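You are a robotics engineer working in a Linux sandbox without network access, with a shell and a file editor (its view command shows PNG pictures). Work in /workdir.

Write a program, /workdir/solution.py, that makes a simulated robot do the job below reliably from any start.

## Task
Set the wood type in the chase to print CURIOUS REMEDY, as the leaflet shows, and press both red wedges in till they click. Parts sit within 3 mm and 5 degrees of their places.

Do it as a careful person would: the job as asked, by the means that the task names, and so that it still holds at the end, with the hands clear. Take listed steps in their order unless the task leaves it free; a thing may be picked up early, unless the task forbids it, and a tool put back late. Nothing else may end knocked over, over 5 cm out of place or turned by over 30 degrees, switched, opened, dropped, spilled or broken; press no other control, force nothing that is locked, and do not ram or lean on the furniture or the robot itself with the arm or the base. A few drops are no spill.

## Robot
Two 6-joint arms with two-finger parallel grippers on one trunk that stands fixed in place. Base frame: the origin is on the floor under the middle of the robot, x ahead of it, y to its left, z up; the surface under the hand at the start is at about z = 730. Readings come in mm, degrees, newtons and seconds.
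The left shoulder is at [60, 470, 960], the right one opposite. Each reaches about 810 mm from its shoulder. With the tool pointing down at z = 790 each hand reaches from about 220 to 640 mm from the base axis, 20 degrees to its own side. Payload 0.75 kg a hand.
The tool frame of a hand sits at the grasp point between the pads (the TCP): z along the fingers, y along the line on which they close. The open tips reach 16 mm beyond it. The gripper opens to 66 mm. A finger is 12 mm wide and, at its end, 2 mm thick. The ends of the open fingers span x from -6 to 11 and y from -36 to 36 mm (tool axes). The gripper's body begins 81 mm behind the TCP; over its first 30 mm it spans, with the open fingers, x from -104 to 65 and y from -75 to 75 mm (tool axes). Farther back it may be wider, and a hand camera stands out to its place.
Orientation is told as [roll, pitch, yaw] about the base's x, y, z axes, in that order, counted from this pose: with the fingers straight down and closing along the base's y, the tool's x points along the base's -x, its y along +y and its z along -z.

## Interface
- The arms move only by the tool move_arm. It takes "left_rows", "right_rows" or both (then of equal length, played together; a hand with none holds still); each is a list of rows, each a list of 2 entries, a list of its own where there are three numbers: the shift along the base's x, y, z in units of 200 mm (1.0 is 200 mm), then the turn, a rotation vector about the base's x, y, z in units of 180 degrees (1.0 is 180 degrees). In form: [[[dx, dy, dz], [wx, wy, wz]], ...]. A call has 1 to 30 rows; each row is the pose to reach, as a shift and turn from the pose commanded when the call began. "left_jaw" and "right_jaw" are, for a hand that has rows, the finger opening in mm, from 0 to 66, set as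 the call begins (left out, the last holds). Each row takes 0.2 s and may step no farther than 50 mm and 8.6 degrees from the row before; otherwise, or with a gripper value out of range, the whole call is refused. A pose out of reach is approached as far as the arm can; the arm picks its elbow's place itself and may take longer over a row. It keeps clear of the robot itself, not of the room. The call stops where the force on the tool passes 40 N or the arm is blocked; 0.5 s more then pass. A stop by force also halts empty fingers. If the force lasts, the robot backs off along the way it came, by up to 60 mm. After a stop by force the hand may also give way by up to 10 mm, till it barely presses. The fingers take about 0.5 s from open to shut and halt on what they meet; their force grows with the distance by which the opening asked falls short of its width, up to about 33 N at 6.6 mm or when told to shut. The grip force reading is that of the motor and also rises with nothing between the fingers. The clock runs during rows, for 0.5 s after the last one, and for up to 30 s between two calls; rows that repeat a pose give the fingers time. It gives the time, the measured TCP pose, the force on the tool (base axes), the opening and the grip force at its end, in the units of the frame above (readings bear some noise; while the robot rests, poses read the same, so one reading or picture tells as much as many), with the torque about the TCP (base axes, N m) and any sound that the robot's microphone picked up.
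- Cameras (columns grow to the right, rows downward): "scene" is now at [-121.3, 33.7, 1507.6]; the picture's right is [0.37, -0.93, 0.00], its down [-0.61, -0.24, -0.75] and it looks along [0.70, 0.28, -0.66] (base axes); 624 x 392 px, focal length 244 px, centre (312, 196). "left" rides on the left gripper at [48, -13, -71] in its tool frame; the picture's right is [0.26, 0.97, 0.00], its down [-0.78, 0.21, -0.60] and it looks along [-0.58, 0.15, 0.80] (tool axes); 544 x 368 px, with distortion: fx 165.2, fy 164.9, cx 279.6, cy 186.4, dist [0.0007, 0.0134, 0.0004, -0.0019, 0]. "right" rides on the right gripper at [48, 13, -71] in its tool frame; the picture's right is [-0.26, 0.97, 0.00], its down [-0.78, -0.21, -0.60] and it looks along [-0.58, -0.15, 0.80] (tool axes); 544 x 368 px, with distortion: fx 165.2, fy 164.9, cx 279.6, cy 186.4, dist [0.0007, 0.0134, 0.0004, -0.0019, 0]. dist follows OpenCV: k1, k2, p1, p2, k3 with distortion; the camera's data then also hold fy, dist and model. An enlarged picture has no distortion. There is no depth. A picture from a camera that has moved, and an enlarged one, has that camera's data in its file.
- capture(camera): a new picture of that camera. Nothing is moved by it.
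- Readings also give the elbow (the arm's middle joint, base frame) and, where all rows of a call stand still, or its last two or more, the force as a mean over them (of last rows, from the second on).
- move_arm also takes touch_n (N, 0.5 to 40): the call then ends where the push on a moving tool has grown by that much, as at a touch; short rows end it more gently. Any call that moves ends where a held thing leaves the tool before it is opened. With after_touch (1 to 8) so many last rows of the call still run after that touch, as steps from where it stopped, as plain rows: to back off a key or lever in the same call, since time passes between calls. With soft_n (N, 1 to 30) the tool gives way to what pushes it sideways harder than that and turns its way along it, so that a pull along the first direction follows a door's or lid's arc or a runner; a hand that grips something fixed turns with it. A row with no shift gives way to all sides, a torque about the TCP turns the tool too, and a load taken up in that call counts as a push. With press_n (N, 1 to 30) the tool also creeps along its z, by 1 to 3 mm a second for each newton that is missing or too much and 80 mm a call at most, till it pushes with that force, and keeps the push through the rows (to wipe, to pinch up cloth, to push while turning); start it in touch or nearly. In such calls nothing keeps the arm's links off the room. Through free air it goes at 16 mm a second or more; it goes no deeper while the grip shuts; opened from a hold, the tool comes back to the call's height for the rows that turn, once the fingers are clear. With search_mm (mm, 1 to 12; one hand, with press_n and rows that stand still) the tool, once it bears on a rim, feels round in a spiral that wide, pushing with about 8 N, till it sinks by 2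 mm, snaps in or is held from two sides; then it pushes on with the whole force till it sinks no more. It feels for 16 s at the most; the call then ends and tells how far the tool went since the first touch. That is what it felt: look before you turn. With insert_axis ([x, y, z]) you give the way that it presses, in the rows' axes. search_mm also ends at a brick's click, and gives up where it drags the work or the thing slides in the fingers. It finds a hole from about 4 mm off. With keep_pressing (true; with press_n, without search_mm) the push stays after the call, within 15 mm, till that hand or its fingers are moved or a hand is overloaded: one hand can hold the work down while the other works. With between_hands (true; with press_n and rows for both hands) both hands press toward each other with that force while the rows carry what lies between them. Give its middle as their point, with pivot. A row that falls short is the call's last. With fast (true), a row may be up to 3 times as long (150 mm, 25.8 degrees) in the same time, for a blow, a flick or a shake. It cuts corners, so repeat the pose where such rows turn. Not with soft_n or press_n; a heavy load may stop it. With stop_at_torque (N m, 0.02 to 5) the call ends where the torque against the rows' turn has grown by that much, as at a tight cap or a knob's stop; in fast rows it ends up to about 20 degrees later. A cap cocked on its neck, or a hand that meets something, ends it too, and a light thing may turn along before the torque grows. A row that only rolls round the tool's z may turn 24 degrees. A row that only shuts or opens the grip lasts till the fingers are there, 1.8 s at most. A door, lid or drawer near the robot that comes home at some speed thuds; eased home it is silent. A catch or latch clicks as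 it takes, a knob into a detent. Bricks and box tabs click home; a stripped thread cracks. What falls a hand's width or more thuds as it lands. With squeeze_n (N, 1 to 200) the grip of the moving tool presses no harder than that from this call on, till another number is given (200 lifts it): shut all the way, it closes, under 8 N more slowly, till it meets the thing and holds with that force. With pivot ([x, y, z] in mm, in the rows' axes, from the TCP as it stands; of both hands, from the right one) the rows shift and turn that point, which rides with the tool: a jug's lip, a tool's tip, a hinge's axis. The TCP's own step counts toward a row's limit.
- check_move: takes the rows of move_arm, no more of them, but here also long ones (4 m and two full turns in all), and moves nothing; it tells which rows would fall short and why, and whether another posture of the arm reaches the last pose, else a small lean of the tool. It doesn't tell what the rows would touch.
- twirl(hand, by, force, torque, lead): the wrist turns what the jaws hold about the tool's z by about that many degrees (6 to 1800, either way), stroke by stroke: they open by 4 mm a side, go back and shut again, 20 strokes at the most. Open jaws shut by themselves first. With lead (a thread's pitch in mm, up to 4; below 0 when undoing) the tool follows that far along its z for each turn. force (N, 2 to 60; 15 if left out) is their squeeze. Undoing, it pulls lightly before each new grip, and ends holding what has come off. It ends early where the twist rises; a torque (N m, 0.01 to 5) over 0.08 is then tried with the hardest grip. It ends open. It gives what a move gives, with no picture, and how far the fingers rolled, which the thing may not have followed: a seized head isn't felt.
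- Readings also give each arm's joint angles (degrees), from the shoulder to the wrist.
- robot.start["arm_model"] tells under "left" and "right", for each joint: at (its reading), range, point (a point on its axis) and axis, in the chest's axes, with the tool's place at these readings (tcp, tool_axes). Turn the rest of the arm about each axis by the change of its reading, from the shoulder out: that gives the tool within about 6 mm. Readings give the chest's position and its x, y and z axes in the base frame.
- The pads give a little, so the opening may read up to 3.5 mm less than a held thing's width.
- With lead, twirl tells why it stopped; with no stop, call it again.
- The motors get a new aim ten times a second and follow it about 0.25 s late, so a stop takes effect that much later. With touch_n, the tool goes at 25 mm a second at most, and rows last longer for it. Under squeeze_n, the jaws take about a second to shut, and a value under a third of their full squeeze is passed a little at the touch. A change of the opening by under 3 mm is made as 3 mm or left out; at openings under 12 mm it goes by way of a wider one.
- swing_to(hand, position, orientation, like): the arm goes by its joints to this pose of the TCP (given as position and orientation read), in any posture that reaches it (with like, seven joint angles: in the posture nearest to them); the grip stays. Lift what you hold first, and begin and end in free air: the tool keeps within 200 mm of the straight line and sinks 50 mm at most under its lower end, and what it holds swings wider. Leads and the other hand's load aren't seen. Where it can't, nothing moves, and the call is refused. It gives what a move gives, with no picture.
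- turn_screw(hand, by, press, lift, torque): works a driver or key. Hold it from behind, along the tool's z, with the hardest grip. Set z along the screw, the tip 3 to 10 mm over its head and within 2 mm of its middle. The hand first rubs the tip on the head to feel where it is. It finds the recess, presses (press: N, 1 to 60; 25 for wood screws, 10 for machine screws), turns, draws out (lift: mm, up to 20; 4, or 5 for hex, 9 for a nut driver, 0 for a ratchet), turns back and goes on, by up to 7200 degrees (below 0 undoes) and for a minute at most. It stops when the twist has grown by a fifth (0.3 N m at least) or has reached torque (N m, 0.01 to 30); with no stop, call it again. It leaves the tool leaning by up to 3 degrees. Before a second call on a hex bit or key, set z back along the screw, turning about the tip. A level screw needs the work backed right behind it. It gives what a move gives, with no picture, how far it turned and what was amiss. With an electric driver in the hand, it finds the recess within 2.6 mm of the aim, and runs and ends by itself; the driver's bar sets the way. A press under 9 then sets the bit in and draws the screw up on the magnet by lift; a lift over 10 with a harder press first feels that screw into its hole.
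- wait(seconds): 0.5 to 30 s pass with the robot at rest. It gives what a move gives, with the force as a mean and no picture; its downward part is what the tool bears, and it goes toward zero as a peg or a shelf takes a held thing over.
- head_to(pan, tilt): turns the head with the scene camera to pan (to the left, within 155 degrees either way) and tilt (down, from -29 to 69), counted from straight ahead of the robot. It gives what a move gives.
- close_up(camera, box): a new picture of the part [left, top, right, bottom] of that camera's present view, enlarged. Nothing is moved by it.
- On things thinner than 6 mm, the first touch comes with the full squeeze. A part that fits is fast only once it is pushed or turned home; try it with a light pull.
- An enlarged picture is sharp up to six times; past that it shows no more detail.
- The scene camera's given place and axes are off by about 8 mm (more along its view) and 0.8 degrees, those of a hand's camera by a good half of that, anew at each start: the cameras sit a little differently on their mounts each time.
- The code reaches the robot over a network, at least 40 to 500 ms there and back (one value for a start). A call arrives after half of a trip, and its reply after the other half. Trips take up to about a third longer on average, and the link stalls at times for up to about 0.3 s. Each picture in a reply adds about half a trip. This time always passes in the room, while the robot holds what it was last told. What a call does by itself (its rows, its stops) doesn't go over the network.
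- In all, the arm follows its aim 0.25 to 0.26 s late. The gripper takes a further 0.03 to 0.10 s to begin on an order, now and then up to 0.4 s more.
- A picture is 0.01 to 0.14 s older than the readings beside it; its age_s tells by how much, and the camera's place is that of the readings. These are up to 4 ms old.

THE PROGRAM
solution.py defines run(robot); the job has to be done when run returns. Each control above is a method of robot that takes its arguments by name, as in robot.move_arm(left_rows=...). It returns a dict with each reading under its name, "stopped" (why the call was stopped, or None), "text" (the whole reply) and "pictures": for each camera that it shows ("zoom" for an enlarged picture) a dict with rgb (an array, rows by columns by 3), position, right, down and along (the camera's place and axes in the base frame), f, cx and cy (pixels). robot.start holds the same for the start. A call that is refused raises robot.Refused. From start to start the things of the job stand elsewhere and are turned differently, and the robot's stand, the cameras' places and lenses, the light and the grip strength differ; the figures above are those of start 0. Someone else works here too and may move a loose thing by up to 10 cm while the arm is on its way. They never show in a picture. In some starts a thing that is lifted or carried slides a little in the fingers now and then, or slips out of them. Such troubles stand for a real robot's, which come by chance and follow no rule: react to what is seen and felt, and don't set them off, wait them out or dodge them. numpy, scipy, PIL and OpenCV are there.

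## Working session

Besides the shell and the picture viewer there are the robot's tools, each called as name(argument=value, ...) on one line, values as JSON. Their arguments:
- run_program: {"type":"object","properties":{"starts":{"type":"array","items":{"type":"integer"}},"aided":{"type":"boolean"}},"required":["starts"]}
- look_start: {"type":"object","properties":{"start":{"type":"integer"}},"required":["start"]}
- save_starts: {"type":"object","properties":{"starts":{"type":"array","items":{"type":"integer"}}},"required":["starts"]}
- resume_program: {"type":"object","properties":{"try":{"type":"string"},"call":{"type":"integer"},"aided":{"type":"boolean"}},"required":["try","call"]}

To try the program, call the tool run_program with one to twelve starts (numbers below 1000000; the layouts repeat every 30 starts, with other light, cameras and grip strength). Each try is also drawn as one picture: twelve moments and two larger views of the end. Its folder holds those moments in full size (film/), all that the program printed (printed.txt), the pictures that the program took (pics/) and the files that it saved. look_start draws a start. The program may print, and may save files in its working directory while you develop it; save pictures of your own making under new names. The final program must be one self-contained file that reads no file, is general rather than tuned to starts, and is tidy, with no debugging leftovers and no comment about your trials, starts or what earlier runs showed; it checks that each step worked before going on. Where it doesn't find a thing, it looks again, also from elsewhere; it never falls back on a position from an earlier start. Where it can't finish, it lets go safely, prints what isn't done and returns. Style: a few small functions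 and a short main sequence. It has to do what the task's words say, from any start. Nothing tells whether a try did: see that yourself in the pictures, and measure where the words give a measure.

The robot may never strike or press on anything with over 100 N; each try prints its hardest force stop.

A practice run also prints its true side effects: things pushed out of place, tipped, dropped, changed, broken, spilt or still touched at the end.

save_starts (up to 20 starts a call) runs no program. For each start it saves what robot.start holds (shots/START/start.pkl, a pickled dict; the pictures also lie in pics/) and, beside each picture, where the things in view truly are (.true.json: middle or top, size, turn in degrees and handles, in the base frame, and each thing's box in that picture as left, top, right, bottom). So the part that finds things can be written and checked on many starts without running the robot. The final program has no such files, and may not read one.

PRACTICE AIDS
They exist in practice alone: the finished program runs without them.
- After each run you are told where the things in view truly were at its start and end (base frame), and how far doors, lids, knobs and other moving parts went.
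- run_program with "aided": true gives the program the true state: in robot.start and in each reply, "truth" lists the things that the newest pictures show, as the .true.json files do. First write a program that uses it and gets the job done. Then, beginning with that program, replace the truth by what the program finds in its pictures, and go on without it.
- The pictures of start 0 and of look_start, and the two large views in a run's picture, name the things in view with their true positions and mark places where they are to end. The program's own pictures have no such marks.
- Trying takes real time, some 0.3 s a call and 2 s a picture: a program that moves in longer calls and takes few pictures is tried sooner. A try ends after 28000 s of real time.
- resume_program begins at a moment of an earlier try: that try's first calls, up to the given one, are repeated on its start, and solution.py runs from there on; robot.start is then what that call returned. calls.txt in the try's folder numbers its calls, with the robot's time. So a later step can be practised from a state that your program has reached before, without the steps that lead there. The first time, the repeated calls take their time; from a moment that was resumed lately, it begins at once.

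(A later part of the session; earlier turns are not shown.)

```bash
cd /workdir && cat build.sh && wc -l src/*.py && cat src/10_head.py src/20_vision.py
```

```text
#!/bin/sh
cd /workdir && if [ "$1" = final ]; then cat src/[0-8]*.py > solution.py; else cat src/[0-9]*.py > solution.py; fi && python3 -m py_compile solution.py && rm -rf __pycache__
  173 src/10_head.py
  338 src/20_vision.py
  222 src/30_arm.py
  181 src/40_bench.py
  131 src/50_plan.py
  273 src/60_job.py
   39 src/90_dev.py
 1357 total
"""Sets CURIOUS REMEDY in wood type in the chase and locks both rows with the red wedges.

The parts are found by matching their known shapes with the pictures. Every picture from a hand
also corrects the model of that arm. Lengths are in mm and poses are 4 x 4 matrices.
"""
import itertools
from collections import namedtuple
from contextlib import suppress
from functools import cache

import cv2
import numpy as np
from numpy.linalg import inv, norm
from scipy.linalg import block_diag
from scipy.ndimage import gaussian_filter1d
from scipy.spatial import ConvexHull
from scipy.spatial.transform import Rotation

# ---------------------------------------------------------------- the forme and its parts

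# The leaflet's rows, each set from the right wall: the far one (+1), then the near one (-1).
ROWS = {1: ["star", *"CURIOUS"], -1: [*"REMEDY", "cog"]}

# Each sort's width, and the outlines of its face in tenths of a mm (x runs up the letter).
SORTS = {
    "star": (20, """83,0 28,23 -1,83 -26,25 -82,-1 -27,-24 1,-82 25,-26"""),
    "cog": (32, """137,-11 131,-2 102,13 101,32 120,55 111,77 77,71 62,85 64,118 44,127 22,104 7,102
        -5,108 -19,133 -39,129 -42,97 -60,85 -93,97 -107,82 -91,53 -98,33 -132,24 -135,3 -105,-12
        -99,-31 -120,-58 -113,-76 -101,-78 -79,-71 -60,-86 -64,-117 -45,-128 -26,-111 0,-104 18,-134
        40,-128 42,-100 54,-87 64,-85 93,-98 107,-80 92,-53 97,-37 128,-25 | 43,12 41,-18 18,-40
        -14,-40 -33,-25 -39,-12 -37,6 -20,26 1,41 25,37"""),
    "C": (26, """138,-22 141,55 128,105 63,106 65,94 105,87 120,64 125,22 120,-4 93,-33 54,-48
        20,-54 -57,-48 -89,-35 -108,-21 -120,-3 -127,18 -126,55 -108,90 -62,96 -59,109 -129,109
        -145,53 -143,-23 -117,-67 -94,-85 -68,-98 -34,-108 25,-108 79,-93 107,-74 119,-60"""),
    "D": (26, """132,58 103,89 47,109 -30,110 -97,93 -129,65 -144,25 -144,-110 -132,-109 -122,-81
        114,-81 122,-85 131,-110 145,-109 145,13 | 122,-10 119,-22 98,-30 -83,-31 -121,-22 -126,11
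        -118,30 -90,48 -36,57 27,56 64,51 91,41 116,19"""),
    "E": (24, """145,86 72,86 73,72 111,70 121,66 122,-4 108,-21 28,-22 22,-15 13,-15 12,36 42,42
        45,55 9,57 -42,56 -41,44 -9,37 -10,-12 -28,-21 -106,-21 -105,-17 -124,-12 -122,76 -67,87
        -67,100 -144,97 -145,-100 -131,-98 -126,-79 -119,-72 121,-72 130,-99 145,-99"""),
    "I": (14, """145,50 131,50 124,24 -116,24 -125,29 -132,51 -145,48 -145,-50 -132,-49 -124,-24
        -42,-23 121,-23 128,-31 131,-50 145,-50"""),
    "M": (32, """141,139 127,138 122,112 -104,112 -126,121 -131,139 -145,141 -146,42 -135,42 -124,69
        36,67 47,56 12,39 -144,-9 -144,-18 45,-77 44,-89 11,-94 -117,-94 -125,-90 -132,-69 -145,-67
        -145,-137 -133,-136 -128,-116 -110,-111 94,-112 116,-116 128,-136 139,-136 140,-59 -48,1
        138,61"""),
    "O": (26, """146,11 133,54 118,74 97,90 43,108 -31,109 -83,97 -120,72 -142,35 -146,-15 -132,-59
        -101,-90 -40,-110 36,-110 88,-97 124,-70 138,-44 | 129,9 123,-23 110,-39 80,-53 42,-58
        -37,-59 -81,-51 -103,-40 -118,-28 -123,-2 -116,17 -82,51 -28,59 49,58 83,52 110,40
        120,30"""),
    "R": (26, """144,-110 143,13 133,41 119,59 89,73 43,74 8,63 -16,34 -121,86 -131,109 -145,110
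        -145,46 -18,-12 -20,-37 -121,-38 -131,-11 -145,-12 -145,-108 -130,-108 -125,-92 -108,-84
        97,-84 124,-89 132,-109 | 122,3 121,-37 6,-38 1,-34 3,6 28,26 87,30 110,21"""),
    "S": (26, """134,90 69,89 70,70 101,63 112,55 124,22 123,-6 111,-33 100,-45 73,-54 50,-34 24,50
        9,73 -5,90 -31,106 -51,110 -83,108 -103,100 -128,73 -143,31 -143,-50 -130,-109 -57,-109
        -55,-91 -99,-80 -112,-63 -122,-35 -125,13 -118,32 -106,52 -81,59 -63,59 -44,46 -31,19 -4,-62
        17,-90 55,-108 88,-105 117,-91 137,-60 144,-20 143,42"""),
    "U": (26, """144,109 135,110 129,90 122,85 -67,85 -112,71 -136,43 -144,18 -144,-18 -133,-48
        -107,-72 -80,-82 -55,-85 107,-85 123,-89 132,-109 144,-109 144,-8 131,-10 126,-33 120,-37
        -62,-36 -86,-30 -104,-19 -115,-1 -115,16 -98,49 -65,68 114,68 127,61 131,38 143,38"""),
    "Y": (26, """144,110 133,108 129,90 110,82 -31,26 -122,26 -130,59 -145,60 -145,-54 -132,-54
        -109,-21 -27,-21 98,-73 119,-79 131,-109 144,-111 144,-4 135,-5 128,-28 116,-29 30,5 15,16
        35,34 100,58 122,59 131,42 143,42"""),
}
SYMMETRIC = {"star", "cog", "I", "O", "bar", "wedge"}  # the same after half a turn
BODY, RELIEF = 20.3, 2.5  # heights of a block and of the face on it
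INNER_X, INNER_Y, WALL, FLOOR, RIM = 46.75, 103.85, 14.05, 5.9, 15.85  # the chase
ROW_X = 28.4  # from the middle of the chase to the middle of a row
TABLE = 730.0

BOARD, IRON, STONE = (108, 118, 132), (72, 72, 80), (170, 162, 150)
WOOD, BROWN, RED = (205, 165, 110), (150, 92, 52), (150, 45, 42)
INK, BLACK = (48, 46, 50), (35, 35, 35)


class Mishap(Exception):
    """A step did not work out."""


# ---------------------------------------------------------------- poses and shapes

def pose(position=(0, 0, 0), rotation=np.eye(3)):
    T = np.eye(4)
    T[:3, :3], T[:3, 3] = rotation, position
    return T


def turn(x=0, y=0, z=0):
    """The pose turned by this rotation vector, in degrees."""
    return pose(rotation=Rotation.from_rotvec([x, y, z], degrees=True).as_matrix())


def shift(x=0, y=0, z=0):
    return pose((x, y, z))


def apply(T, points):
    return np.asarray(points) @ T[:3, :3].T + T[:3, 3]


def nudge(T, step):
    """T shifted by step[:3] and turned about its own origin by step[3:] / 100 rad."""
    return pose(T[:3, 3] + step[:3], Rotation.from_rotvec(step[3:] / 100).as_matrix() @ T[:3, :3])


def between(A, B):
    """The nudge that takes A to B."""
    spin = Rotation.from_matrix(B[:3, :3] @ A[:3, :3].T).as_rotvec()
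    return np.r_[B[:3, 3] - A[:3, 3], 100 * spin]


# The ways to lie level: upright, on two sides, on the face and on the other two sides.
RESTS = [turn(), turn(x=90), turn(y=90), turn(x=180), turn(x=-90), turn(y=-90)]


def box(xs, ys, zs):
    return np.array(list(itertools.product(xs, ys, zs)), float)


class Shape:
    """Coloured convex solids, perhaps with a raised face, and points along their edges."""

    def __init__(self, solids, face="", length=np.inf):
        self.solids, edges = [], []
        for corners, colour in solids:
            planes = np.unique(ConvexHull(corners).equations.round(5) + 0.0, axis=0)
            touches = abs(corners @ planes[:, :3].T + planes[:, 3]) < 0.01
            edges += [(corners[i], corners[j], False)
                      for i, j in itertools.combinations(range(len(corners)), 2)
                      if (touches[i] & touches[j]).sum() > 1]
            self.solids.append((planes, np.array(colour, float)))
        self.loops = [np.array([[*p.split(","), 10 * BODY] for p in loop.split()], float) / 10
                      for loop in face.split("|") if loop]
        edges += [(a, b, True) for loop in self.loops for a, b in zip(loop, np.roll(loop, -1, 0))]
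        counts = [int(norm(b - a)) + 1 for a, b, _ in edges]
        rows = np.array([[*a + (b - a) * (i + 0.5) / count, *(b - a) / count, inked]
                         for (a, b, inked), count in zip(edges, counts) for i in range(count)])
        rows = rows[abs(rows[:, 1]) < length / 2]
        self.points, self.tangents, self.inked = rows[:, :3], rows[:, 3:6], rows[:, 6] > 0
        self.solid_corners = [corners for corners, _ in solids]
        self.corners = np.vstack(self.solid_corners)
        self.size = np.ptp(self.corners, axis=0)
        self.radius = norm(self.size) / 2
        self.surface = self.points + np.outer(self.inked, (0, 0, RELIEF))

    def lying(self, spin):
        """The pose in which, so turned, it touches a level top with its middle over the origin."""
        x, y, _ = apply(spin, self.corners).mean(0)
        return shift(-x, -y, -apply(spin, self.surface)[:, 2].min()) @ spin


def chase_shape():
    x, y = INNER_X + WALL, INNER_Y + WALL
    solids = [(box((-x, x), (-y, y), (0, FLOOR - 0.1)), IRON),
              (box((1 - x, x - 1), (1 - y, y - 1), (FLOOR - 1, FLOOR)), STONE)]
    for s in (-1, 1):
        solids += [(box((s * INNER_X, s * x), (-y, y), (FLOOR, RIM)), IRON),
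                   (box((-10.35, 10.35), (s * (INNER_Y + 6.4), s * y), (FLOOR, RIM)), IRON),
                   (box((s * 10.35, s * INNER_X), (INNER_Y, y), (FLOOR, RIM)), IRON),
                   (box((s * 10.35, s * INNER_X), (-INNER_Y, -y), (FLOOR, RIM)), IRON),
                   (box((s * 12.4, s * 44.4), (88.6, 103.1), (FLOOR, FLOOR + 0.05)), RED),
                   (box((s * 16.3, s * 40.5), (106.8, 114.9), (RIM, RIM + 0.05)), RED)]
    return Shape(solids, length=2 * y - 1)  # its outer ends cannot be told from their shadows


SHAPES = {name: Shape([(box((-18, 18), (-width / 2, width / 2), (0, BODY)), WOOD)], face)
          for name, (width, face) in SORTS.items()}
SHAPES["bar"] = Shape([(box((-10, 10), (-109.9, 109.9), (0, 12)), BROWN)])
SHAPES["wedge"] = Shape([(np.vstack([box((-17.65, 17.65), (-4.7, 4.7), (0,)),
                                     box((-17.65, 17.65), (-8, 8), (7.75, 20.7))]), RED)])
SHAPES["chase"] = chase_shape()


# ---------------------------------------------------------------- seeing

def slack(*sigmas):
    """The covariance of a nudge: how far a thing may lie from where it is thought to be."""
    return np.diag(np.square(sigmas, dtype=float))


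FIXED = slack(0.01, 0.01, 0.01, 0.01, 0.01, 0.01)
KNOWN = slack(0.7, 0.7, 0.02, 0.02, 0.02, 2)
ROUGH = slack(2, 2, 0.02, 0.02, 0.02, 4)
VAGUE = slack(4, 4, 0.02, 0.02, 0.02, 12)
TOSSED = slack(4, 4, 4, 15, 15, 10)
HUE_FIRST = np.eye(3) - 0.6 / 3  # plays down brightness, which shadows change
SURE = 0.92  # a score that only a thing which is really there reaches
DICE = np.random.default_rng(0)


class Thing:
    """A shape at a pose. A fit tells how many edge points show and what share of them agrees."""

    def __init__(self, name, T, slack=KNOWN, shape=None):
        self.name, self.T, self.slack, self.shape = name, T, slack, shape or SHAPES[name]
        self.shown = self.agrees = 0

    @property
    def middle(self):
        return apply(self.T, (0, 0, self.shape.size[2] / 2))

    @property
    def rest(self):
        """The number of the way in which it lies; 0 is upright."""
        return np.argmax([rest[2, :3] @ self.T[2, :3] for rest in RESTS])

    def is_at(self, T, within):
        """Whether all corners lie within so many mm, along x, y and z, of where T puts them."""
        corners = self.shape.corners
        return any((abs(apply(inv(T @ turn(z=flip)) @ self.T, corners) - corners) < within).all()
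                   for flip in ((0, 180) if self.name in SYMMETRIC else (0,)))


class View:
    """A picture without distortion and its camera's pose T, whose slack a fit narrows."""

    def __init__(self, image, f, centre, T):
        self.image, self.f, self.centre, self.T = image, f, np.array(centre), T
        self.slack = self.fitted = FIXED
        self.hidden = np.zeros(image.shape[:2], np.uint8)

    def project(self, points):
        local = (points - self.T[:3, 3]) @ self.T[:3, :3]
        return self.centre + self.f * local[..., :2] / np.maximum(local[..., 2:], 1e-3)

    def rays(self, pixels):
        rays = np.c_[(pixels - self.centre) / self.f, np.ones(len(pixels))] @ self.T[:3, :3].T
        return rays / norm(rays, axis=1, keepdims=True)

    def pixels(self):
        return np.indices(self.hidden.shape)[::-1].reshape(2, -1).T

    def shows(self, pixels):
        """Which of the pixels lie in the picture, and not on a finger."""
        inside = ((pixels > 4) & (pixels < np.subtract(self.hidden.shape[::-1], 5))).all(1)
        inside[inside] = self.hidden[tuple(pixels[inside].astype(int).T[::-1])] == 0
        return inside

    def frames(self, place, span):
        return self.shows(self.project(place + box(*[(-span, span)] * 2, (0, 25)))).all()

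    def cover(self, mask, points, margin):
        outline = cv2.convexHull(self.project(points).clip(-3e4, 3e4).astype(np.int32))
        cv2.fillConvexPoly(mask, outline, 1)
        cv2.polylines(mask, [outline], True, 1, int(2 * margin))

    def overhead(self, centre, span, grain):
        """The picture as if the camera looked straight down, at grain mm a pixel about centre."""
        half = int(span / grain)
        top = View(np.zeros((2 * half + 1, 2 * half + 1)), (self.T[2, 3] - centre[2]) / grain,
                   (0, 0), pose(self.T[:3, 3], np.diag([1, -1, -1])))
        top.centre = half - top.project(centre)
        source = self.project(self.T[:3, 3] + top.rays(top.pixels())).astype(np.float32)
        blur = 0.3 * grain * self.f / norm(centre - self.T[:3, 3])
        top.image = cv2.remap(cv2.GaussianBlur(self.image, (0, 0), blur),
                              source.reshape(*top.hidden.shape, 2), None, cv2.INTER_LINEAR,
                              borderValue=BOARD)
        return top


def view_of(picture):
    rgb, f, centre = picture["rgb"], picture["f"], np.array([picture["cx"], picture["cy"]])
    if "dist" in picture:
        lens = [np.array([[f, 0, centre[0]], [0, fy, centre[1]], [0, 0, 1]])
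                for fy in (picture["fy"], f)]
        rgb = cv2.undistort(rgb, lens[0], np.array(picture["dist"]), None, lens[1])
    axes = np.transpose([picture["right"], picture["down"], picture["along"]])
    return View(rgb.astype(np.float32), f, centre - 0.5,
                pose(picture["position"], Rotation.from_matrix(axes).as_matrix()))


def cast(things, eye, rays):
    """For each ray, the distance to the first thing that it meets and the colour there."""
    depth, colours = np.full(len(rays), 1e5), np.tile(np.array(BOARD, float), (len(rays), 1))
    for thing in things:
        miss = norm(np.cross(rays, thing.middle - eye), axis=1)
        near = np.flatnonzero(miss < thing.shape.radius + 1)
        origin, local = apply(inv(thing.T), eye), rays[near] @ thing.T[:3, :3]
        for planes, colour in thing.shape.solids if len(near) else ():
            slope = planes[:, :3] @ local.T + 1e-9
            reach = -(planes[:, :3] @ origin + planes[:, 3])[:, None] / slope
            entries = np.where(slope < 0, reach, -1e5)
            entry, leave = entries.max(0), np.where(slope > 0, reach, 1e5).min(0)
            hit = (0 < entry) & (entry < leave) & (entry < depth[near])
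            faces = entries[:, hit].argmax(0)
            light = 0.55 + 0.45 * (planes[faces, :3] @ thing.T[2, :3]).clip(-0.3, 1)
            grazed = (slope[faces, hit] > -0.2) & (light < 0.8)  # such a side looks grey
            depth[near[hit]] = entry[hit]
            colours[near[hit]] = light[:, None] * np.where(grazed[:, None], BOARD, colour)
    return depth, colours


def visible_edges(view, things, others=()):
    """Edge points that should show: owner, own place, normal in the picture, colours beside."""
    eye, parts = view.T[:3, 3], []
    for k, thing in enumerate(things):
        own, tangents, inked = thing.shape.points.copy(), thing.shape.tangents, thing.shape.inked
        sights = apply(inv(thing.T), eye) - own
        slanted = inked & (sights[:, 2] < 0.45 * norm(sights, axis=1))
        own[inked & (np.cross(tangents, sights)[:, 2] > 0), 2] += RELIEF
        parts.append((np.full(len(own), k), own, apply(thing.T, own),
                      tangents @ thing.T[:3, :3].T, inked, slanted))
    owner, own, points, tangents, inked, slanted = map(np.concatenate, zip(*parts))
    pixels = view.project(points)
    strides = view.project(points + tangents) - pixels
    evenly = norm(strides, axis=1) > 3.5 * (0.618 * np.arange(len(points)) % 1) + 0.1
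    evenly &= view.shows(pixels) & ~slanted
    owner, own, points, inked, pixels, strides = [
        c[evenly] for c in (owner, own, points, inked, pixels, strides)]
    normals = strides[:, ::-1] * (-1, 1) / norm(strides, axis=1, keepdims=True)
    rays = view.rays(np.vstack([pixels, pixels - 1.5 * normals, pixels + 1.5 * normals]))
    depth, colours = cast([*things, *others], eye, rays)
    _, before, after = colours.reshape(3, -1, 3)
    before[inked] = INK
    clear = depth[:len(points)] > norm(points - eye, axis=1) - 0.5
    clear &= (norm(np.log(after / before), axis=1) > 0.3) & (norm(after - before, axis=1) > 25)
    return [c[clear] for c in (owner, own, pixels, normals, before, after)]


def find_edges(view, pixels, normals, before, after, reach):
    """Places along each normal, and how much each looks like the expected change of colour."""
    steps = np.arange(-reach - 3, reach + 3.1, 0.5)
    lines = pixels[:, None] + steps[:, None] * normals[:, None]
    aside = normals[:, None, ::-1] * (-1, 1)
    profile = sum(cv2.remap(view.image, (lines + k * aside).astype(np.float32), None,
                            cv2.INTER_LINEAR, borderMode=cv2.BORDER_REPLICATE)
                  for k in (-1, 0, 1)) / 3
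    contrast = (after - before) @ HUE_FIRST @ HUE_FIRST
    slope = gaussian_filter1d(np.einsum("nmc,nc->nm", profile, contrast), 1.6, order=1)
    left, mid, right = slope[:, 4:-6], slope[:, 5:-5], slope[:, 6:-4]
    rows, columns = peaks = np.nonzero((mid > left) & (mid >= right) & (mid > 0))
    change = np.diff(np.log(profile[rows, [columns + 1, columns + 9]] + 20), axis=0)[0] @ HUE_FIRST
    wanted = (np.log((after + 20) / (before + 20)) @ HUE_FIRST)[rows]
    doubt = 0.8 * wanted.std(1)  # the more the hues differ, the less the brightness matters
    wanted += (change - wanted).mean(1).clip(-doubt, doubt)[:, None]
    size = norm(wanted, axis=1)
    along = (change * wanted).sum(1) / size
    alike = along > np.maximum(0.25 * size, 0.7 * norm(change, axis=1))
    places, scores = np.zeros(mid.shape), np.zeros(mid.shape)
    places[peaks] = steps[columns + 5] + (left - right)[peaks] / (left - 2 * mid + right)[peaks] / 4
    scores[peaks] = alike * np.minimum(along / size, 1) ** 2
    return places, scores


def linearise(view, things, owner, own, normals):
    """Pixels and depths of edge points, and how a nudge of camera or things moves them across."""
    frames = np.array([thing.T for thing in things])[owner]
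    levers = np.einsum("nij,nj->ni", frames[:, :3, :3], own)
    sights = levers + frames[:, :3, 3] - view.T[:3, 3]
    local = sights @ view.T[:3, :3]
    pull = np.c_[normals, -(normals * local[:, :2]).sum(1) / local[:, 2]]
    pull = view.f / local[:, 2:] * pull @ view.T[:3, :3].T
    slopes = np.zeros((len(owner), 1 + len(things), 6))
    slopes[:, 0] = -np.c_[pull, np.cross(sights, pull) / 100]
    slopes[np.arange(len(owner)), owner + 1] = np.c_[pull, np.cross(levers, pull) / 100]
    return view.project(sights + view.T[:3, 3]), local[:, 2], slopes.reshape(len(owner), -1)


def fit(view, things, others=(), tries=1, enough=0.68):
    """Moves the camera and the things, within their slack, till their edges match the picture.

    The others only stand in the way. While the match is poor, it tries again from other poses.
    Returns the share of the edge points that agree.
    """
    movers = [view, *things]
    starts, covariance = [m.T for m in movers], block_diag(*[m.slack for m in movers])
    prior, results = inv(covariance), []

    def place(step):
        for mover, start, part in zip(movers, starts, step.reshape(-1, 6)):
            mover.T = nudge(start, part)

    def descend(step, bolds):
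        place(step)
        for bold in bolds:
            owner, own, pixels, normals, before, after = visible_edges(view, things, others)
            if len(owner) < 10:
                return 0, 0 * step, prior, np.zeros((2, len(things)))
            slopes = linearise(view, things, owner, own, normals)[2]
            reach = np.hypot(2, bold * np.sqrt((slopes @ covariance * slopes).sum(1))).clip(0, 60)
            places, scores = find_edges(view, pixels, normals, before, after, int(reach.max()) + 1)
            for narrow in (0.45, 0.35, 0.27, 0.2):
                now, depth, slopes = linearise(view, things, owner, own, normals)
                misses = places - ((now - pixels) * normals).sum(1)[:, None]
                scale = np.maximum(0.5, narrow * reach)
                odds = scores / (4 + (misses / scale[:, None]) ** 2)
                best = np.arange(len(owner)), odds.argmax(1)
                trust = scores[best] * odds[best] / (odds.sum(1) + 3e-4)
                weighted = slopes.T * trust / (8 * (scale ** 2 + misses[best] ** 2))
                normal = weighted @ slopes + prior
                step = step + np.linalg.solve(normal, weighted @ misses[best] - prior @ step)
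                place(step)
        agree = (scores[best] > 0) & (abs(misses[best]) < np.maximum(0.7, 0.3 * view.f / depth))
        outline = np.ptp(after / before, axis=1) > 0.001  # not just a change of shade
        counts = [np.bincount(owner[c], minlength=len(things)) for c in (outline, outline & agree)]
        return agree[outline].mean() if outline.any() else 0, step, normal, np.array(counts)

    draws = DICE.multivariate_normal(np.zeros(len(prior)), covariance, tries)
    draws[0] = draws[:, 6 + 6 * (view.slack is FIXED):] = 0
    for draw in draws:
        results.append(descend(draw, (3, 2.2, 1.5, 1, 0.6, 0.3, 0.1, 0)))
        if results[-1][0] > enough:
            break
    share, step, normal, counts = max(results, key=lambda result: result[0])
    place(step)
    view.fitted = inv(normal)[:6, :6]
    for thing, shown, agreeing in zip(things, *counts):
        thing.shown, thing.agrees = shown, agreeing / max(shown, 1)
    return share


def hues(image):
    return (np.log(image + 20) @ HUE_FIRST).astype(np.float32)


def likeness(view, thing, image, others=()):
    """How well the thing and a margin, as the view would show them, match at places in image."""
    eye, rays = view.T[:3, 3], view.rays(view.pixels())
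    depth, colours = cast([thing], eye, rays)
    colours = cast([thing, *others], eye, rays)[1] if others else colours
    drawn = colours.reshape(*view.hidden.shape, 3).astype(np.float32)
    mask, ink = (depth < 1e5).reshape(view.hidden.shape).astype(np.uint8), 0 * view.hidden
    for height in (0.3, 1) if thing.shape.loops else ():
        face = [16 * view.project(apply(thing.T @ shift(z=height * RELIEF), loop))
                for loop in thing.shape.loops]
        cv2.fillPoly(ink, [loop.astype(np.int32) for loop in face], 1, cv2.LINE_8, 4)
    drawn[ink > mask * (apply(inv(thing.T), eye)[2] < BODY)] = INK
    mask = cv2.dilate(mask | ink, np.ones((7, 7)))
    return cv2.matchTemplate(hues(image), hues(cv2.GaussianBlur(drawn, (0, 0), 0.6)),
                             cv2.TM_CCOEFF_NORMED, mask=mask)


def best_guess(view, name, place, span, spin=RESTS[0]):
    """The score and the pose at which the named thing, tilted by spin, matches best near place."""
    shape = SHAPES[name]
    grain, centre = max(1.25, shape.radius / 40), place + (0, 0, shape.size[2] / 2)
    whole = view.overhead(centre, shape.radius + 5 + span, grain)
    frame = view.overhead(centre, shape.radius + 5, grain)
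    guesses, lying = [], shape.lying(spin)
    half = name in SYMMETRIC and spin is RESTS[0]
    for yaw in np.arange(0, 180 if half else 360, 140 * grain / shape.radius):
        T = pose(place) @ turn(z=yaw) @ lying
        scores = likeness(frame, Thing(name, T), whole.image)
        _, score, _, peak = cv2.minMaxLoc(np.nan_to_num(scores, posinf=0))
        x, y = grain * (np.array(peak) - len(scores) // 2)
        guesses.append((score, shift(x, -y) @ T))
    return max(guesses, key=lambda guess: guess[0])


def rate(view, thing, others, tries=1):
    """Fits the thing and scores it: over SURE if it is there."""
    fit(view, [thing], others, tries)
    top = view.overhead(thing.middle, thing.shape.radius + 5, max(0.6, thing.shape.radius / 100))
    return likeness(top, thing, top.image, others).item() + thing.agrees / 2


def relief_map(things, level, margin):
    """A function that gives the height of whatever stands within the margin of some points."""
    heights = np.full((1200, 2000), level, np.float32)
    solids = [apply(thing.T, corners) + (0, 1000, RELIEF * bool(thing.shape.loops))
              for thing in things for corners in thing.shape.solid_corners]
    for corners in sorted(solids, key=lambda corners: corners[:, 2].max()):
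        outline = cv2.convexHull(corners[:, 1::-1].round().astype(np.int32))
        cv2.fillConvexPoly(heights, outline, corners[:, 2].max())
    heights = (cv2.dilate if margin > 0 else cv2.erode)(heights, np.ones((2 * abs(margin) + 1,) * 2))
    return lambda points: heights[(points[..., 0] + 0.5).astype(int).clip(0, 1199),
                                  (points[..., 1] + 1000.5).astype(int).clip(0, 1999)]


def resting(thing, eye, height):
    """The lowest pose along the line of sight at which the thing is clear of what is under it."""
    sight, points = eye - thing.middle, apply(thing.T, thing.shape.surface)
    steps = np.outer(np.arange(-20, 60, 0.5), sight / sight[2])
    points = points + steps[:, None]
    return pose(steps[(points[..., 2] > height(points) - 0.3).all(1).argmax()]) @ thing.T


def candidates(view, names, spins, place, span, others):
    """Named things that might lie near place, on the board or on the others, with their scores."""
    guesses = sorted(((*best_guess(view, name, place, span, spin), name)
                      for name in names for spin in spins), key=lambda guess: -guess[0])
    height, eye = relief_map(others, place[2], -2), view.T[:3, 3]
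    for _, T, name in guesses[:3 + len(spins) // 4]:
        for flip in (0,) if name in SYMMETRIC else (0, 180):
            thing = Thing(name, T @ turn(z=flip), ROUGH)
            rested = resting(thing, eye, height)
            if rested[2, 3] > T[2, 3] + 1 or abs(T[2, :3]).max() < 0.9999:
                thing.T, thing.slack = rested, TOSSED
                fit(view, [thing], others, 4)
                thing.T = resting(thing, eye, height)
            yield rate(view, thing, others), thing


def warm_spots(view, known, height):
    """Place and half extent of each patch of wood or red that no known thing accounts for."""
    red, _, blue = cv2.split(cv2.GaussianBlur(view.image, (0, 0), 1))
    warm = ((red - blue > 0.17 * (red + blue)) & (red > 45)).astype(np.uint8)
    covered = view.hidden.copy()
    for thing in known:
        view.cover(covered, apply(thing.T, thing.shape.corners), 2)
    warm = cv2.morphologyEx(warm & ~covered, cv2.MORPH_CLOSE, np.ones((7, 7)))
    warm = cv2.morphologyEx(warm, cv2.MORPH_OPEN, np.ones((9, 9)))
    spots = []
    for outline in cv2.findContours(warm, cv2.RETR_EXTERNAL, cv2.CHAIN_APPROX_NONE)[0]:
        rays = view.rays(outline[:, 0])
        if rays[:, 2].max() < -0.3:
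            points = view.T[:3, 3] + rays * (height - view.T[2, 3]) / rays[:, 2:]
            spots.append(((points.min(0) + points.max(0)) / 2, np.ptp(points, axis=0).max() / 2))
    return [(place, span) for place, span in spots if 16 < span < 160]
```

```bash
cd /workdir && cat src/30_arm.py src/40_bench.py
```

```text
# ---------------------------------------------------------------- the arms

DOWN = turn(y=180)  # the tool with its fingers straight down
TIP = shift(4.7, 0, 15.8)  # the point between the ends of the fingers, from the TCP
SPAN = 605.9  # from shoulder to wrist with the elbow straight
HAND = 215.6  # from wrist to finger ends
STIFFNESS = np.array([1.5, 3.0, 3.0, 0.3, 0.5, 0.2])  # of the joints, N m a degree
Stop = namedtuple("Stop", "T pace force", defaults=(25, (0, 0, 0)))  # pace is in mm a row
NEAR = [80, 0, 480, 270]  # the part of a hand's picture that shows the work


def finger(gap, side, body=False):
    """Corners of a finger's end or, generously, of its body; the origin is between the ends."""
    sections = ([(-26, 17, 5, 25, -53), (-35, 22, 6, 30, -68)] if body else
                [(-5, 5, -0.1, 1.6, 0), (-23.4, 14.8, 4.9, 24.7, -51.6)])
    return np.vstack([box((x0, x1), side * (gap / 2 + np.array([y0, y1])), (z,))
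                      for x0, x1, y0, y1, z in sections])


class Arm:
    """One arm: its model, the errors of that model, and moves that allow for its soft joints."""

    def __init__(self, robot, side):
        self.robot, self.side = robot, side
        start, used = robot.start, [0, 1, 3, 4, 5, 6]
        model = start["arm_model"][side]
        chest = pose(start["chest position"], np.transpose(start["chest axes"]))
        self.points = apply(chest, model["point"])[used]
        axes = np.array(model["axis"])[used] @ chest[:3, :3].T
        self.axes = axes / norm(axes, axis=1, keepdims=True)
        self.limits = (np.array(model["range"])[used] + (0.5, -0.5)).T
        self.q = self.zero = np.array(model["at"])[used]
        axes = Rotation.from_matrix(np.transpose(model["tool_axes"])).as_matrix()
        self.rest = chest @ pose(model["tcp"], axes)
        self.aim = self.held = self.grip = None
        self.parked = self.clicked = False
        self.read(start)
        self.told_mount = inv(self.forward(self.q)[0]) @ view_of(start["pictures"][side]).T
        self.mount = inv(TIP) @ self.told_mount
        # Errors of the arm's foot (a nudge), of its joints (degrees) and of its hand (a nudge).
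        self.errors = np.zeros(18)
        self.covariance = np.diag(np.repeat([15, 2, 2, 2, 1.5, 1], 3) ** 2.0)

    def forward(self, q):
        """The TCP's pose as read at joint angles q, and its nudge for a degree of each joint."""
        T, axes, points = np.eye(4), [], []
        spins = Rotation.from_rotvec(self.axes * (q - self.zero)[:, None], degrees=True)
        for axis, point, spin in zip(self.axes, self.points, spins.as_matrix()):
            axes.append(T[:3, :3] @ axis)
            points.append(apply(T, point))
            T = T @ pose(point - spin @ point, spin)
        T = T @ self.rest
        return T, np.radians(np.c_[np.cross(axes, T[:3, 3] - points), 100 * np.array(axes)].T)

    def inverse(self, T, q):
        """The joint angles near q at which the TCP reads T, or None."""
        for _ in range(60):
            now, slopes = self.forward(q)
            error = between(now, T)
            if norm(error) < 0.002:
                return np.r_[q[:5], (q[5] + 180) % 360 - 180]
            step = np.linalg.solve(slopes.T @ slopes + 0.001 * np.eye(6), slopes.T @ error)
            q = q + step / max(1, abs(step).max() / 25)
            q[2] = max(q[2], 15)
        return None

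    def frames(self, errors):
        shoulder = pose(self.points[1])
        return nudge(shoulder, errors[:6]) @ inv(shoulder), TIP @ nudge(np.eye(4), errors[12:])

    def tips(self, q, errors=None):
        """Where the finger ends truly are at joint readings q."""
        errors = self.errors if errors is None else errors
        foot, hand = self.frames(errors)
        return foot @ self.forward(q + errors[6:12])[0] @ hand

    def solve(self, T):
        """The joint readings that put the finger ends at T, or None."""
        foot, hand = self.frames(self.errors)
        T = inv(foot) @ T @ inv(hand)
        bearings = [np.arctan2(*(p - self.points[0])[1::-1]) for p in (T[:3, 3], self.points[4])]
        waist = self.zero[0] + self.axes[0, 2] * np.degrees(bearings[0] - bearings[1])
        seed = np.array([waist, 30, 80, 0, 70, 0])
        spin = Rotation.from_matrix(self.forward(seed)[0][:3, :3].T @ T[:3, :3]).as_quat()
        seed[5] = np.degrees(2 * np.arctan2(spin[2], spin[3])) * self.axes[5] @ self.rest[:3, 2]
        q = self.inverse(T, seed)
        if q is None:
            return None
        q = q - self.errors[6:12]
        within = (q > self.limits[0]).all() and (q < self.limits[1]).all()
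        return q if within and q[2] > 24 and q[4] > 12 else None

    @property
    def T(self):
        return self.tips(self.q)

    def read(self, reply):
        angles = Rotation.from_euler("xyz", reply[f"{self.side}_orientation"], degrees=True)
        told = pose(reply[f"{self.side}_position"], angles.as_matrix()) @ DOWN
        joints = np.delete(reply[f"{self.side}_joint angles"], 2)
        q = self.inverse(told, joints)
        self.q, self.gap = joints if q is None else q, reply[f"{self.side}_finger_gap"]
        self.clicked |= "snap" in reply["text"] or "click" in reply["text"]

    def anchor(self):
        """Rises and swings to a pose of its own choice, so that the robot's aim is known."""
        rows = [[[0, 0, z / 200], [0, 0, 0]] for z in (5, 12, 22, 34, 45)]
        self.read(self.robot.move_arm(**{f"{self.side}_rows": rows}))
        T = shift(z=10) @ self.forward(self.q)[0]
        angles = Rotation.from_matrix((T @ DOWN)[:3, :3]).as_euler("xyz", degrees=True)
        reply = self.robot.swing_to(hand=self.side, position=T[:3, 3].tolist(),
                                    orientation=angles.tolist())
        self.read(reply)
        if reply["stopped"]:
            raise Mishap(f"the {self.side} arm is not free: {reply['stopped']}")
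        self.aim = self.inverse(T, self.q)

    def lead(self, q, way, force):
        """How far the aim must lie beyond q against weight, friction and a force on the tool."""
        T, slopes = self.forward(q)
        sag = norm((T[:3, 3] - self.points[1])[:2]) / 420
        friction = np.array([0.17, 0.3 + 0.47 * sag, 0.22, 0.14, 0.18, 0.14])
        wrench = np.r_[force, np.cross(T[:3, :3] @ TIP[:3, 3], force) / 100]
        torques = np.degrees(wrench @ slopes) / 1000
        return friction * way - (0, sag, 0.33, 0, 0, 0) + torques / STIFFNESS

    def send(self, aims, jaw=None):
        """Plays these joint aims, with more between them where a step is too long for a row."""
        rows = [self.aim]
        for aim in np.clip(aims, *self.limits):
            step = between(self.forward(rows[-1])[0], self.forward(aim)[0])
            count = int(max(norm(step[:3]) / 45, norm(step[3:]) / 13.5)) + 1
            rows += list(np.linspace(rows[-1], aim, count + 1)[1:])
        for first in range(1, len(rows), 22):
            start, part = self.forward(self.aim)[0], rows[first:first + 22]
            steps = [between(start, self.forward(aim)[0]) for aim in part]
            order = {f"{self.side}_rows": [[(step[:3] / 200).tolist(),
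                                            (step[3:] / 100 / np.pi).tolist()] for step in steps]}
            if jaw is not None:
                order[f"{self.side}_jaw"] = float(np.clip(jaw, 0, 66))
            reply = self.robot.move_arm(**order)
            self.read(reply)
            self.aim, self.parked = part[-1], False
            if reply["stopped"]:
                self.aim = None
                raise Mishap(f"the {self.side} arm was stopped: {reply['stopped']}")

    def move(self, *stops, jaw=None, pause=0):
        """Sets the jaws, waits some rows, and takes the finger ends through the stops."""
        if self.aim is None:
            self.anchor()
        aims, start, pushing = [self.aim] * pause, self.q, np.zeros(3)
        for T, pace, force in stops:
            goal, here, last = self.solve(T), self.tips(start), start
            if goal is None:
                raise Mishap(f"the {self.side} arm cannot reach {T[:3, 3].round()}")
            count = int(max(norm(between(here, T)[:3]) / pace, abs(goal - start).max() / 5)) + 2
            for share in np.sin(np.linspace(0, np.pi / 2, count + 1)[1:]) ** 2:
                q = start + share * (goal - start)
                dip = max(0, min(T[2, 3], here[2, 3]) - self.tips(q)[2, 3])
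                q[1] += dip / self.forward(q)[1][2, 1]
                way = np.clip((q - last) * count ** 2 / 0.3, -1, 1)
                aims.append(q + self.lead(q, way, pushing + share * (force - pushing)))
                last = q
            start, pushing = goal, np.array(force)
        self.send(aims, jaw)

    def settle(self, T, within):
        """Corrects the pose in free air till it is within so many mm of T along x, y and z."""
        goal, bias = self.solve(T), 0
        for attempt in range(4):
            if (abs(between(self.T, T)[:3]) < np.multiply(within, 1 + 0.2 * attempt)).all():
                break
            bias = np.clip(bias + 0.3 * (goal - self.q), -0.5, 0.5)
            way = np.clip((goal - self.q) / 0.12, -1, 1)
            self.send([goal + bias + self.lead(goal, way, (0, 0, 0))])

    def snap(self, part):
        """An enlarged picture from the hand, with the fingers marked as in the way."""
        view = view_of(self.robot.close_up(camera=self.side, box=part)["pictures"]["zoom"])
        q = self.inverse(view.T @ inv(self.told_mount), self.q)
        self.q = self.q if q is None else q
        view.T = self.T @ self.mount
        for side, body in itertools.product((-1, 1), (False, True)):
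            view.cover(view.hidden, apply(self.T, finger(self.gap, side, body)), 3)
        return view

    def find_fingers(self):
        """Measures where the camera sits from the outline of the open fingers."""
        for spin in (20, -40, 60, -20):
            view = self.snap([170, 100, 390, 249])
            dark = 0.33 * np.percentile(view.image, 75)
            view.image = (BLACK + 2 * np.maximum(view.image - dark, 0)).astype(np.float32)
            view.hidden[:], view.T, view.slack = 0, self.mount, slack(8, 8, 10, 0.5, 0.5, 0.5)
            fingers = Shape([(finger(self.gap, side), BLACK) for side in (-1, 1)])
            if fit(view, [Thing("fingers", np.eye(4), FIXED, fingers)], (), 40, 0.85) > 0.75:
                self.mount = view.T
                return
            self.move(Stop(self.T @ turn(z=spin)))
        raise Mishap(f"the {self.side} hand's camera does not show its fingers")

    def play(self):
        """The slack of the held part: it can slide between the pads, but hardly across them."""
        T = self.T
        spread = block_diag(T[:3, :3], T[:3, :3])
        spread[:3, 3:] = np.cross(T[:3, :3].T, self.held.T[:3, 3] - T[:3, 3]).T / 100
        return spread @ slack(2.5, 0.6, 2.5, 1.5, 5, 1.5) @ spread.T

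    def camera_slopes(self):
        here = self.T @ self.mount
        return np.transpose([between(here, self.tips(self.q, self.errors + step) @ self.mount)
                             for step in 0.01 * np.eye(18)]) / 0.01

    def learn(self, view):
        """Corrects the arm's model by a fitted view, as a Kalman filter does."""
        gain = self.covariance @ self.camera_slopes().T @ inv(view.slack)
        for _ in range(3):
            self.errors = self.errors + gain @ between(self.T @ self.mount, view.T)
        self.covariance -= gain @ (view.slack - view.fitted) @ gain.T
        self.covariance += np.diag(np.repeat([0.25, 0.03, 0.04, 0.08, 0.1, 0.05], 3) ** 2)


# ---------------------------------------------------------------- keeping track of the parts

ZONE = np.array([530.0, 0, TABLE + 10])  # the middle of the strip that the hands can reach
SEATED = (3, 6, 3.5)  # how far a part's corners may seem to lie from their places


class Bench:
    """The robot and what it knows: the chase, the parts set in it and the loose ones."""

    def __init__(self, robot):
        self.robot = robot
        self.arms = [Arm(robot, "left"), Arm(robot, "right")]
        self.chase = self.head = self.outline = None
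        self.loose, self.set = [], []
        self.started = False  # once parts have been handled, one may lie on its side

    @property
    def level(self):
        return self.chase.T[2, 3]

    @property
    def things(self):
        return [self.chase, *self.set, *self.loose]

    def besides(self, thing):
        return [other for other in self.things if other is not thing]

    def missing(self):
        names = ["bar", *ROWS[1], *ROWS[-1], "wedge", "wedge"]
        for thing in self.set + self.loose:
            names.remove(thing.name)
        return names

    def park(self, arm):
        """Takes a hand up and aside, clear of the work and of the head's view."""
        home = shift(290, 580 * np.sign(arm.points[1, 1]), 1000) @ DOWN
        if not arm.parked:
            rise = [Stop(shift(z=800 - arm.T[2, 3]) @ arm.T)] if arm.T[2, 3] < 790 else []
            arm.move(*rise, Stop(home, 40))
        arm.parked = True

    def clear_for(self, arm):
        self.park(next(other for other in self.arms if other is not arm))

    def head_view(self, place, zoom=5):
        """An enlarged picture of that place from the head."""
        size = np.array(self.head.hidden.shape[::-1])
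        middle = np.clip(self.head.project(place), size / zoom / 2, size - size / zoom / 2)
        part = np.r_[middle - size / zoom / 2, middle + size / zoom / 2].round().astype(int)
        view = view_of(self.robot.close_up(camera="scene", box=part.tolist())["pictures"]["zoom"])
        view.T = self.head.T
        return view

    def find_chase(self):
        """Finds the chase, which from then on fixes the head's pose and the board's level."""
        for pan in (0, 30, -30):
            self.robot.head_to(pan=pan, tilt=45)
            self.head = view_of(self.robot.capture(camera="scene")["pictures"]["scene"])
            rough = best_guess(self.head, "chase", ZONE, 450)[1][:3, 3]
            view = self.head_view(rough)
            chase = Thing("chase", best_guess(view, "chase", rough, 15)[1],
                          slack(5, 5, 4, 0.01, 0.01, 5))
            view.slack = slack(8, 8, 8, 1.4, 1.4, 1.4)
            if fit(view, [chase], (), 20, 0.85) > 0.55:
                self.chase, self.head.T, chase.slack = chase, view.T, FIXED
                return
        raise Mishap("the chase was not found")

    def view_on(self, views, place, span):
        """One of the views that shows all within span of the place, else a new one."""
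        for view in views:
            if view.frames(place, span):
                return view
        views.append(self.head_view(place))
        return views[-1]

    def add_strays(self, views, spins):
        """Adds the missing parts that the views show, the surest first. Tells if there were any."""
        spots, found, count = [], [], len(self.loose)
        for view in views:
            spots += warm_spots(view, self.set + self.loose, self.level + 12)
        spots.sort(key=lambda spot: -spot[1])
        for k, (place, span) in enumerate(spots):
            if not any(norm(place - other) + span < wide + 6 for other, wide in spots[:k]):
                place, names = np.r_[place[:2], self.level], set(self.missing())
                view = self.view_on(views, place, min(span + 10, 60))
                found += candidates(view, names - {"bar"}, spins, place, span - 10, self.things)
                if span > 70:
                    found += candidates(view, names & {"bar"}, RESTS[:1], place, 50, self.things)
        for score, thing in sorted(found, key=lambda pair: -pair[0]):
            apart = all(norm(thing.middle - other.middle) > 12 for other in self.set + self.loose)
            if score > SURE and apart and thing.name in self.missing():
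                self.loose.append(thing)
        return len(self.loose) > count

    def gone(self, things, views):
        """Those of the things that the head does not see where they are thought to be."""
        for thing in list(things):
            trial = Thing(thing.name, thing.T, ROUGH)
            view = self.view_on(views, thing.T[:3, 3], thing.shape.radius)
            score = rate(view, trial, self.besides(thing), 3)
            note("gone?", thing.name, score, between(thing.T, trial.T))
            if score < SURE or not trial.is_at(thing.T, SEATED):
                yield thing
            elif not trial.is_at(thing.T, 2):
                thing.T, thing.slack = trial.T, ROUGH

    def survey(self):
        """Checks with the head camera that the loose parts are in place, and finds the others."""
        for arm in self.arms:
            self.park(arm)
        views = [self.head_view(ZONE + (0, y, 0)) for y in range(-480, 481, 240)]
        for thing in self.gone(self.loose, views):
            self.loose.remove(thing)
        for rows in ((), (-180, 220)):
            if self.missing():
                views += [self.head_view(ZONE + (x, y, 0))
                          for x in rows for y in range(-480, 721, 300)]
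            while self.missing() and self.add_strays(views, RESTS[:4 if self.started else 1]):
                pass
        if not self.started:
            corners = np.vstack([apply(thing.T, thing.shape.corners) for thing in self.things])
            self.outline, self.started = ConvexHull(corners[:, :2]).equations, True

    def search(self, name):
        """Looks over the board with the hands' cameras for a part that the head does not find."""
        for arm in self.arms:
            for y in (-50, 150, 350, 500):
                if name in self.missing():
                    with suppress(Mishap):
                        place = ZONE + (-30, y * np.sign(arm.points[1, 1]), 130)
                        arm.move(Stop(pose(place) @ turn(y=-25) @ DOWN, 35), jaw=66)
                        self.add_strays([self.look(arm)], RESTS[:4])
            self.park(arm)

    def look(self, arm):
        """Takes a picture from the hand, and corrects by it the arm and the standing parts."""
        view, slopes = arm.snap(NEAR), arm.camera_slopes()
        view.slack = slopes @ arm.covariance @ slopes.T
        held = [arm.held] if arm.held else []
        standing = {thing: thing.T for thing in self.besides(arm.held)}
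        for thing in held:
            thing.T = arm.T @ inv(arm.grip)
        if held and len(visible_edges(view, list(standing), held)[0]) < 80:
            view.slack = FIXED
            return view
        share = fit(view, list(standing), held, tries=16)
        for thing, T in standing.items():
            if share < 0.35 or thing.shown < 25 or thing.agrees < 0.45:
                thing.T = T
            elif thing is not self.chase:
                thing.slack = KNOWN
        if share < 0.35:
            raise Mishap(f"the {arm.side} hand's picture does not fit")
        arm.learn(view)
        view.T, view.slack = arm.T @ arm.mount, FIXED
        return view

    def calibrate(self, arm):
        """Looks at the parts near the arm from a safe height, to learn most of its errors."""
        for thing in sorted(self.loose, key=lambda thing: norm(thing.middle - arm.points[1]))[:3]:
            x, y, _ = thing.middle - arm.points[1]
            above = pose(thing.middle + (0, 0, 75)) @ turn(z=np.degrees(np.arctan2(y, x)))
            with suppress(Mishap):
                arm.move(Stop(above @ turn(y=-10) @ DOWN, 35))
                self.look(arm)
                break
        self.park(arm)

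    def measure(self, view, thing, spread, enough=0.3):
        """Fits one part in a hand's view, more widely if need be. Tells whether it was found."""
        best, wide = Thing(thing.name, thing.T, spread), Thing(thing.name, thing.T, 9 * spread)
        if fit(view, [best], self.besides(thing), tries=8) < 0.6:
            if fit(view, [wide], self.besides(thing), tries=20) > best.agrees + 0.15:
                best = wide
        thing.agrees = best.agrees
        if best.agrees > enough:
            thing.T = best.T
        return best.agrees > enough
```

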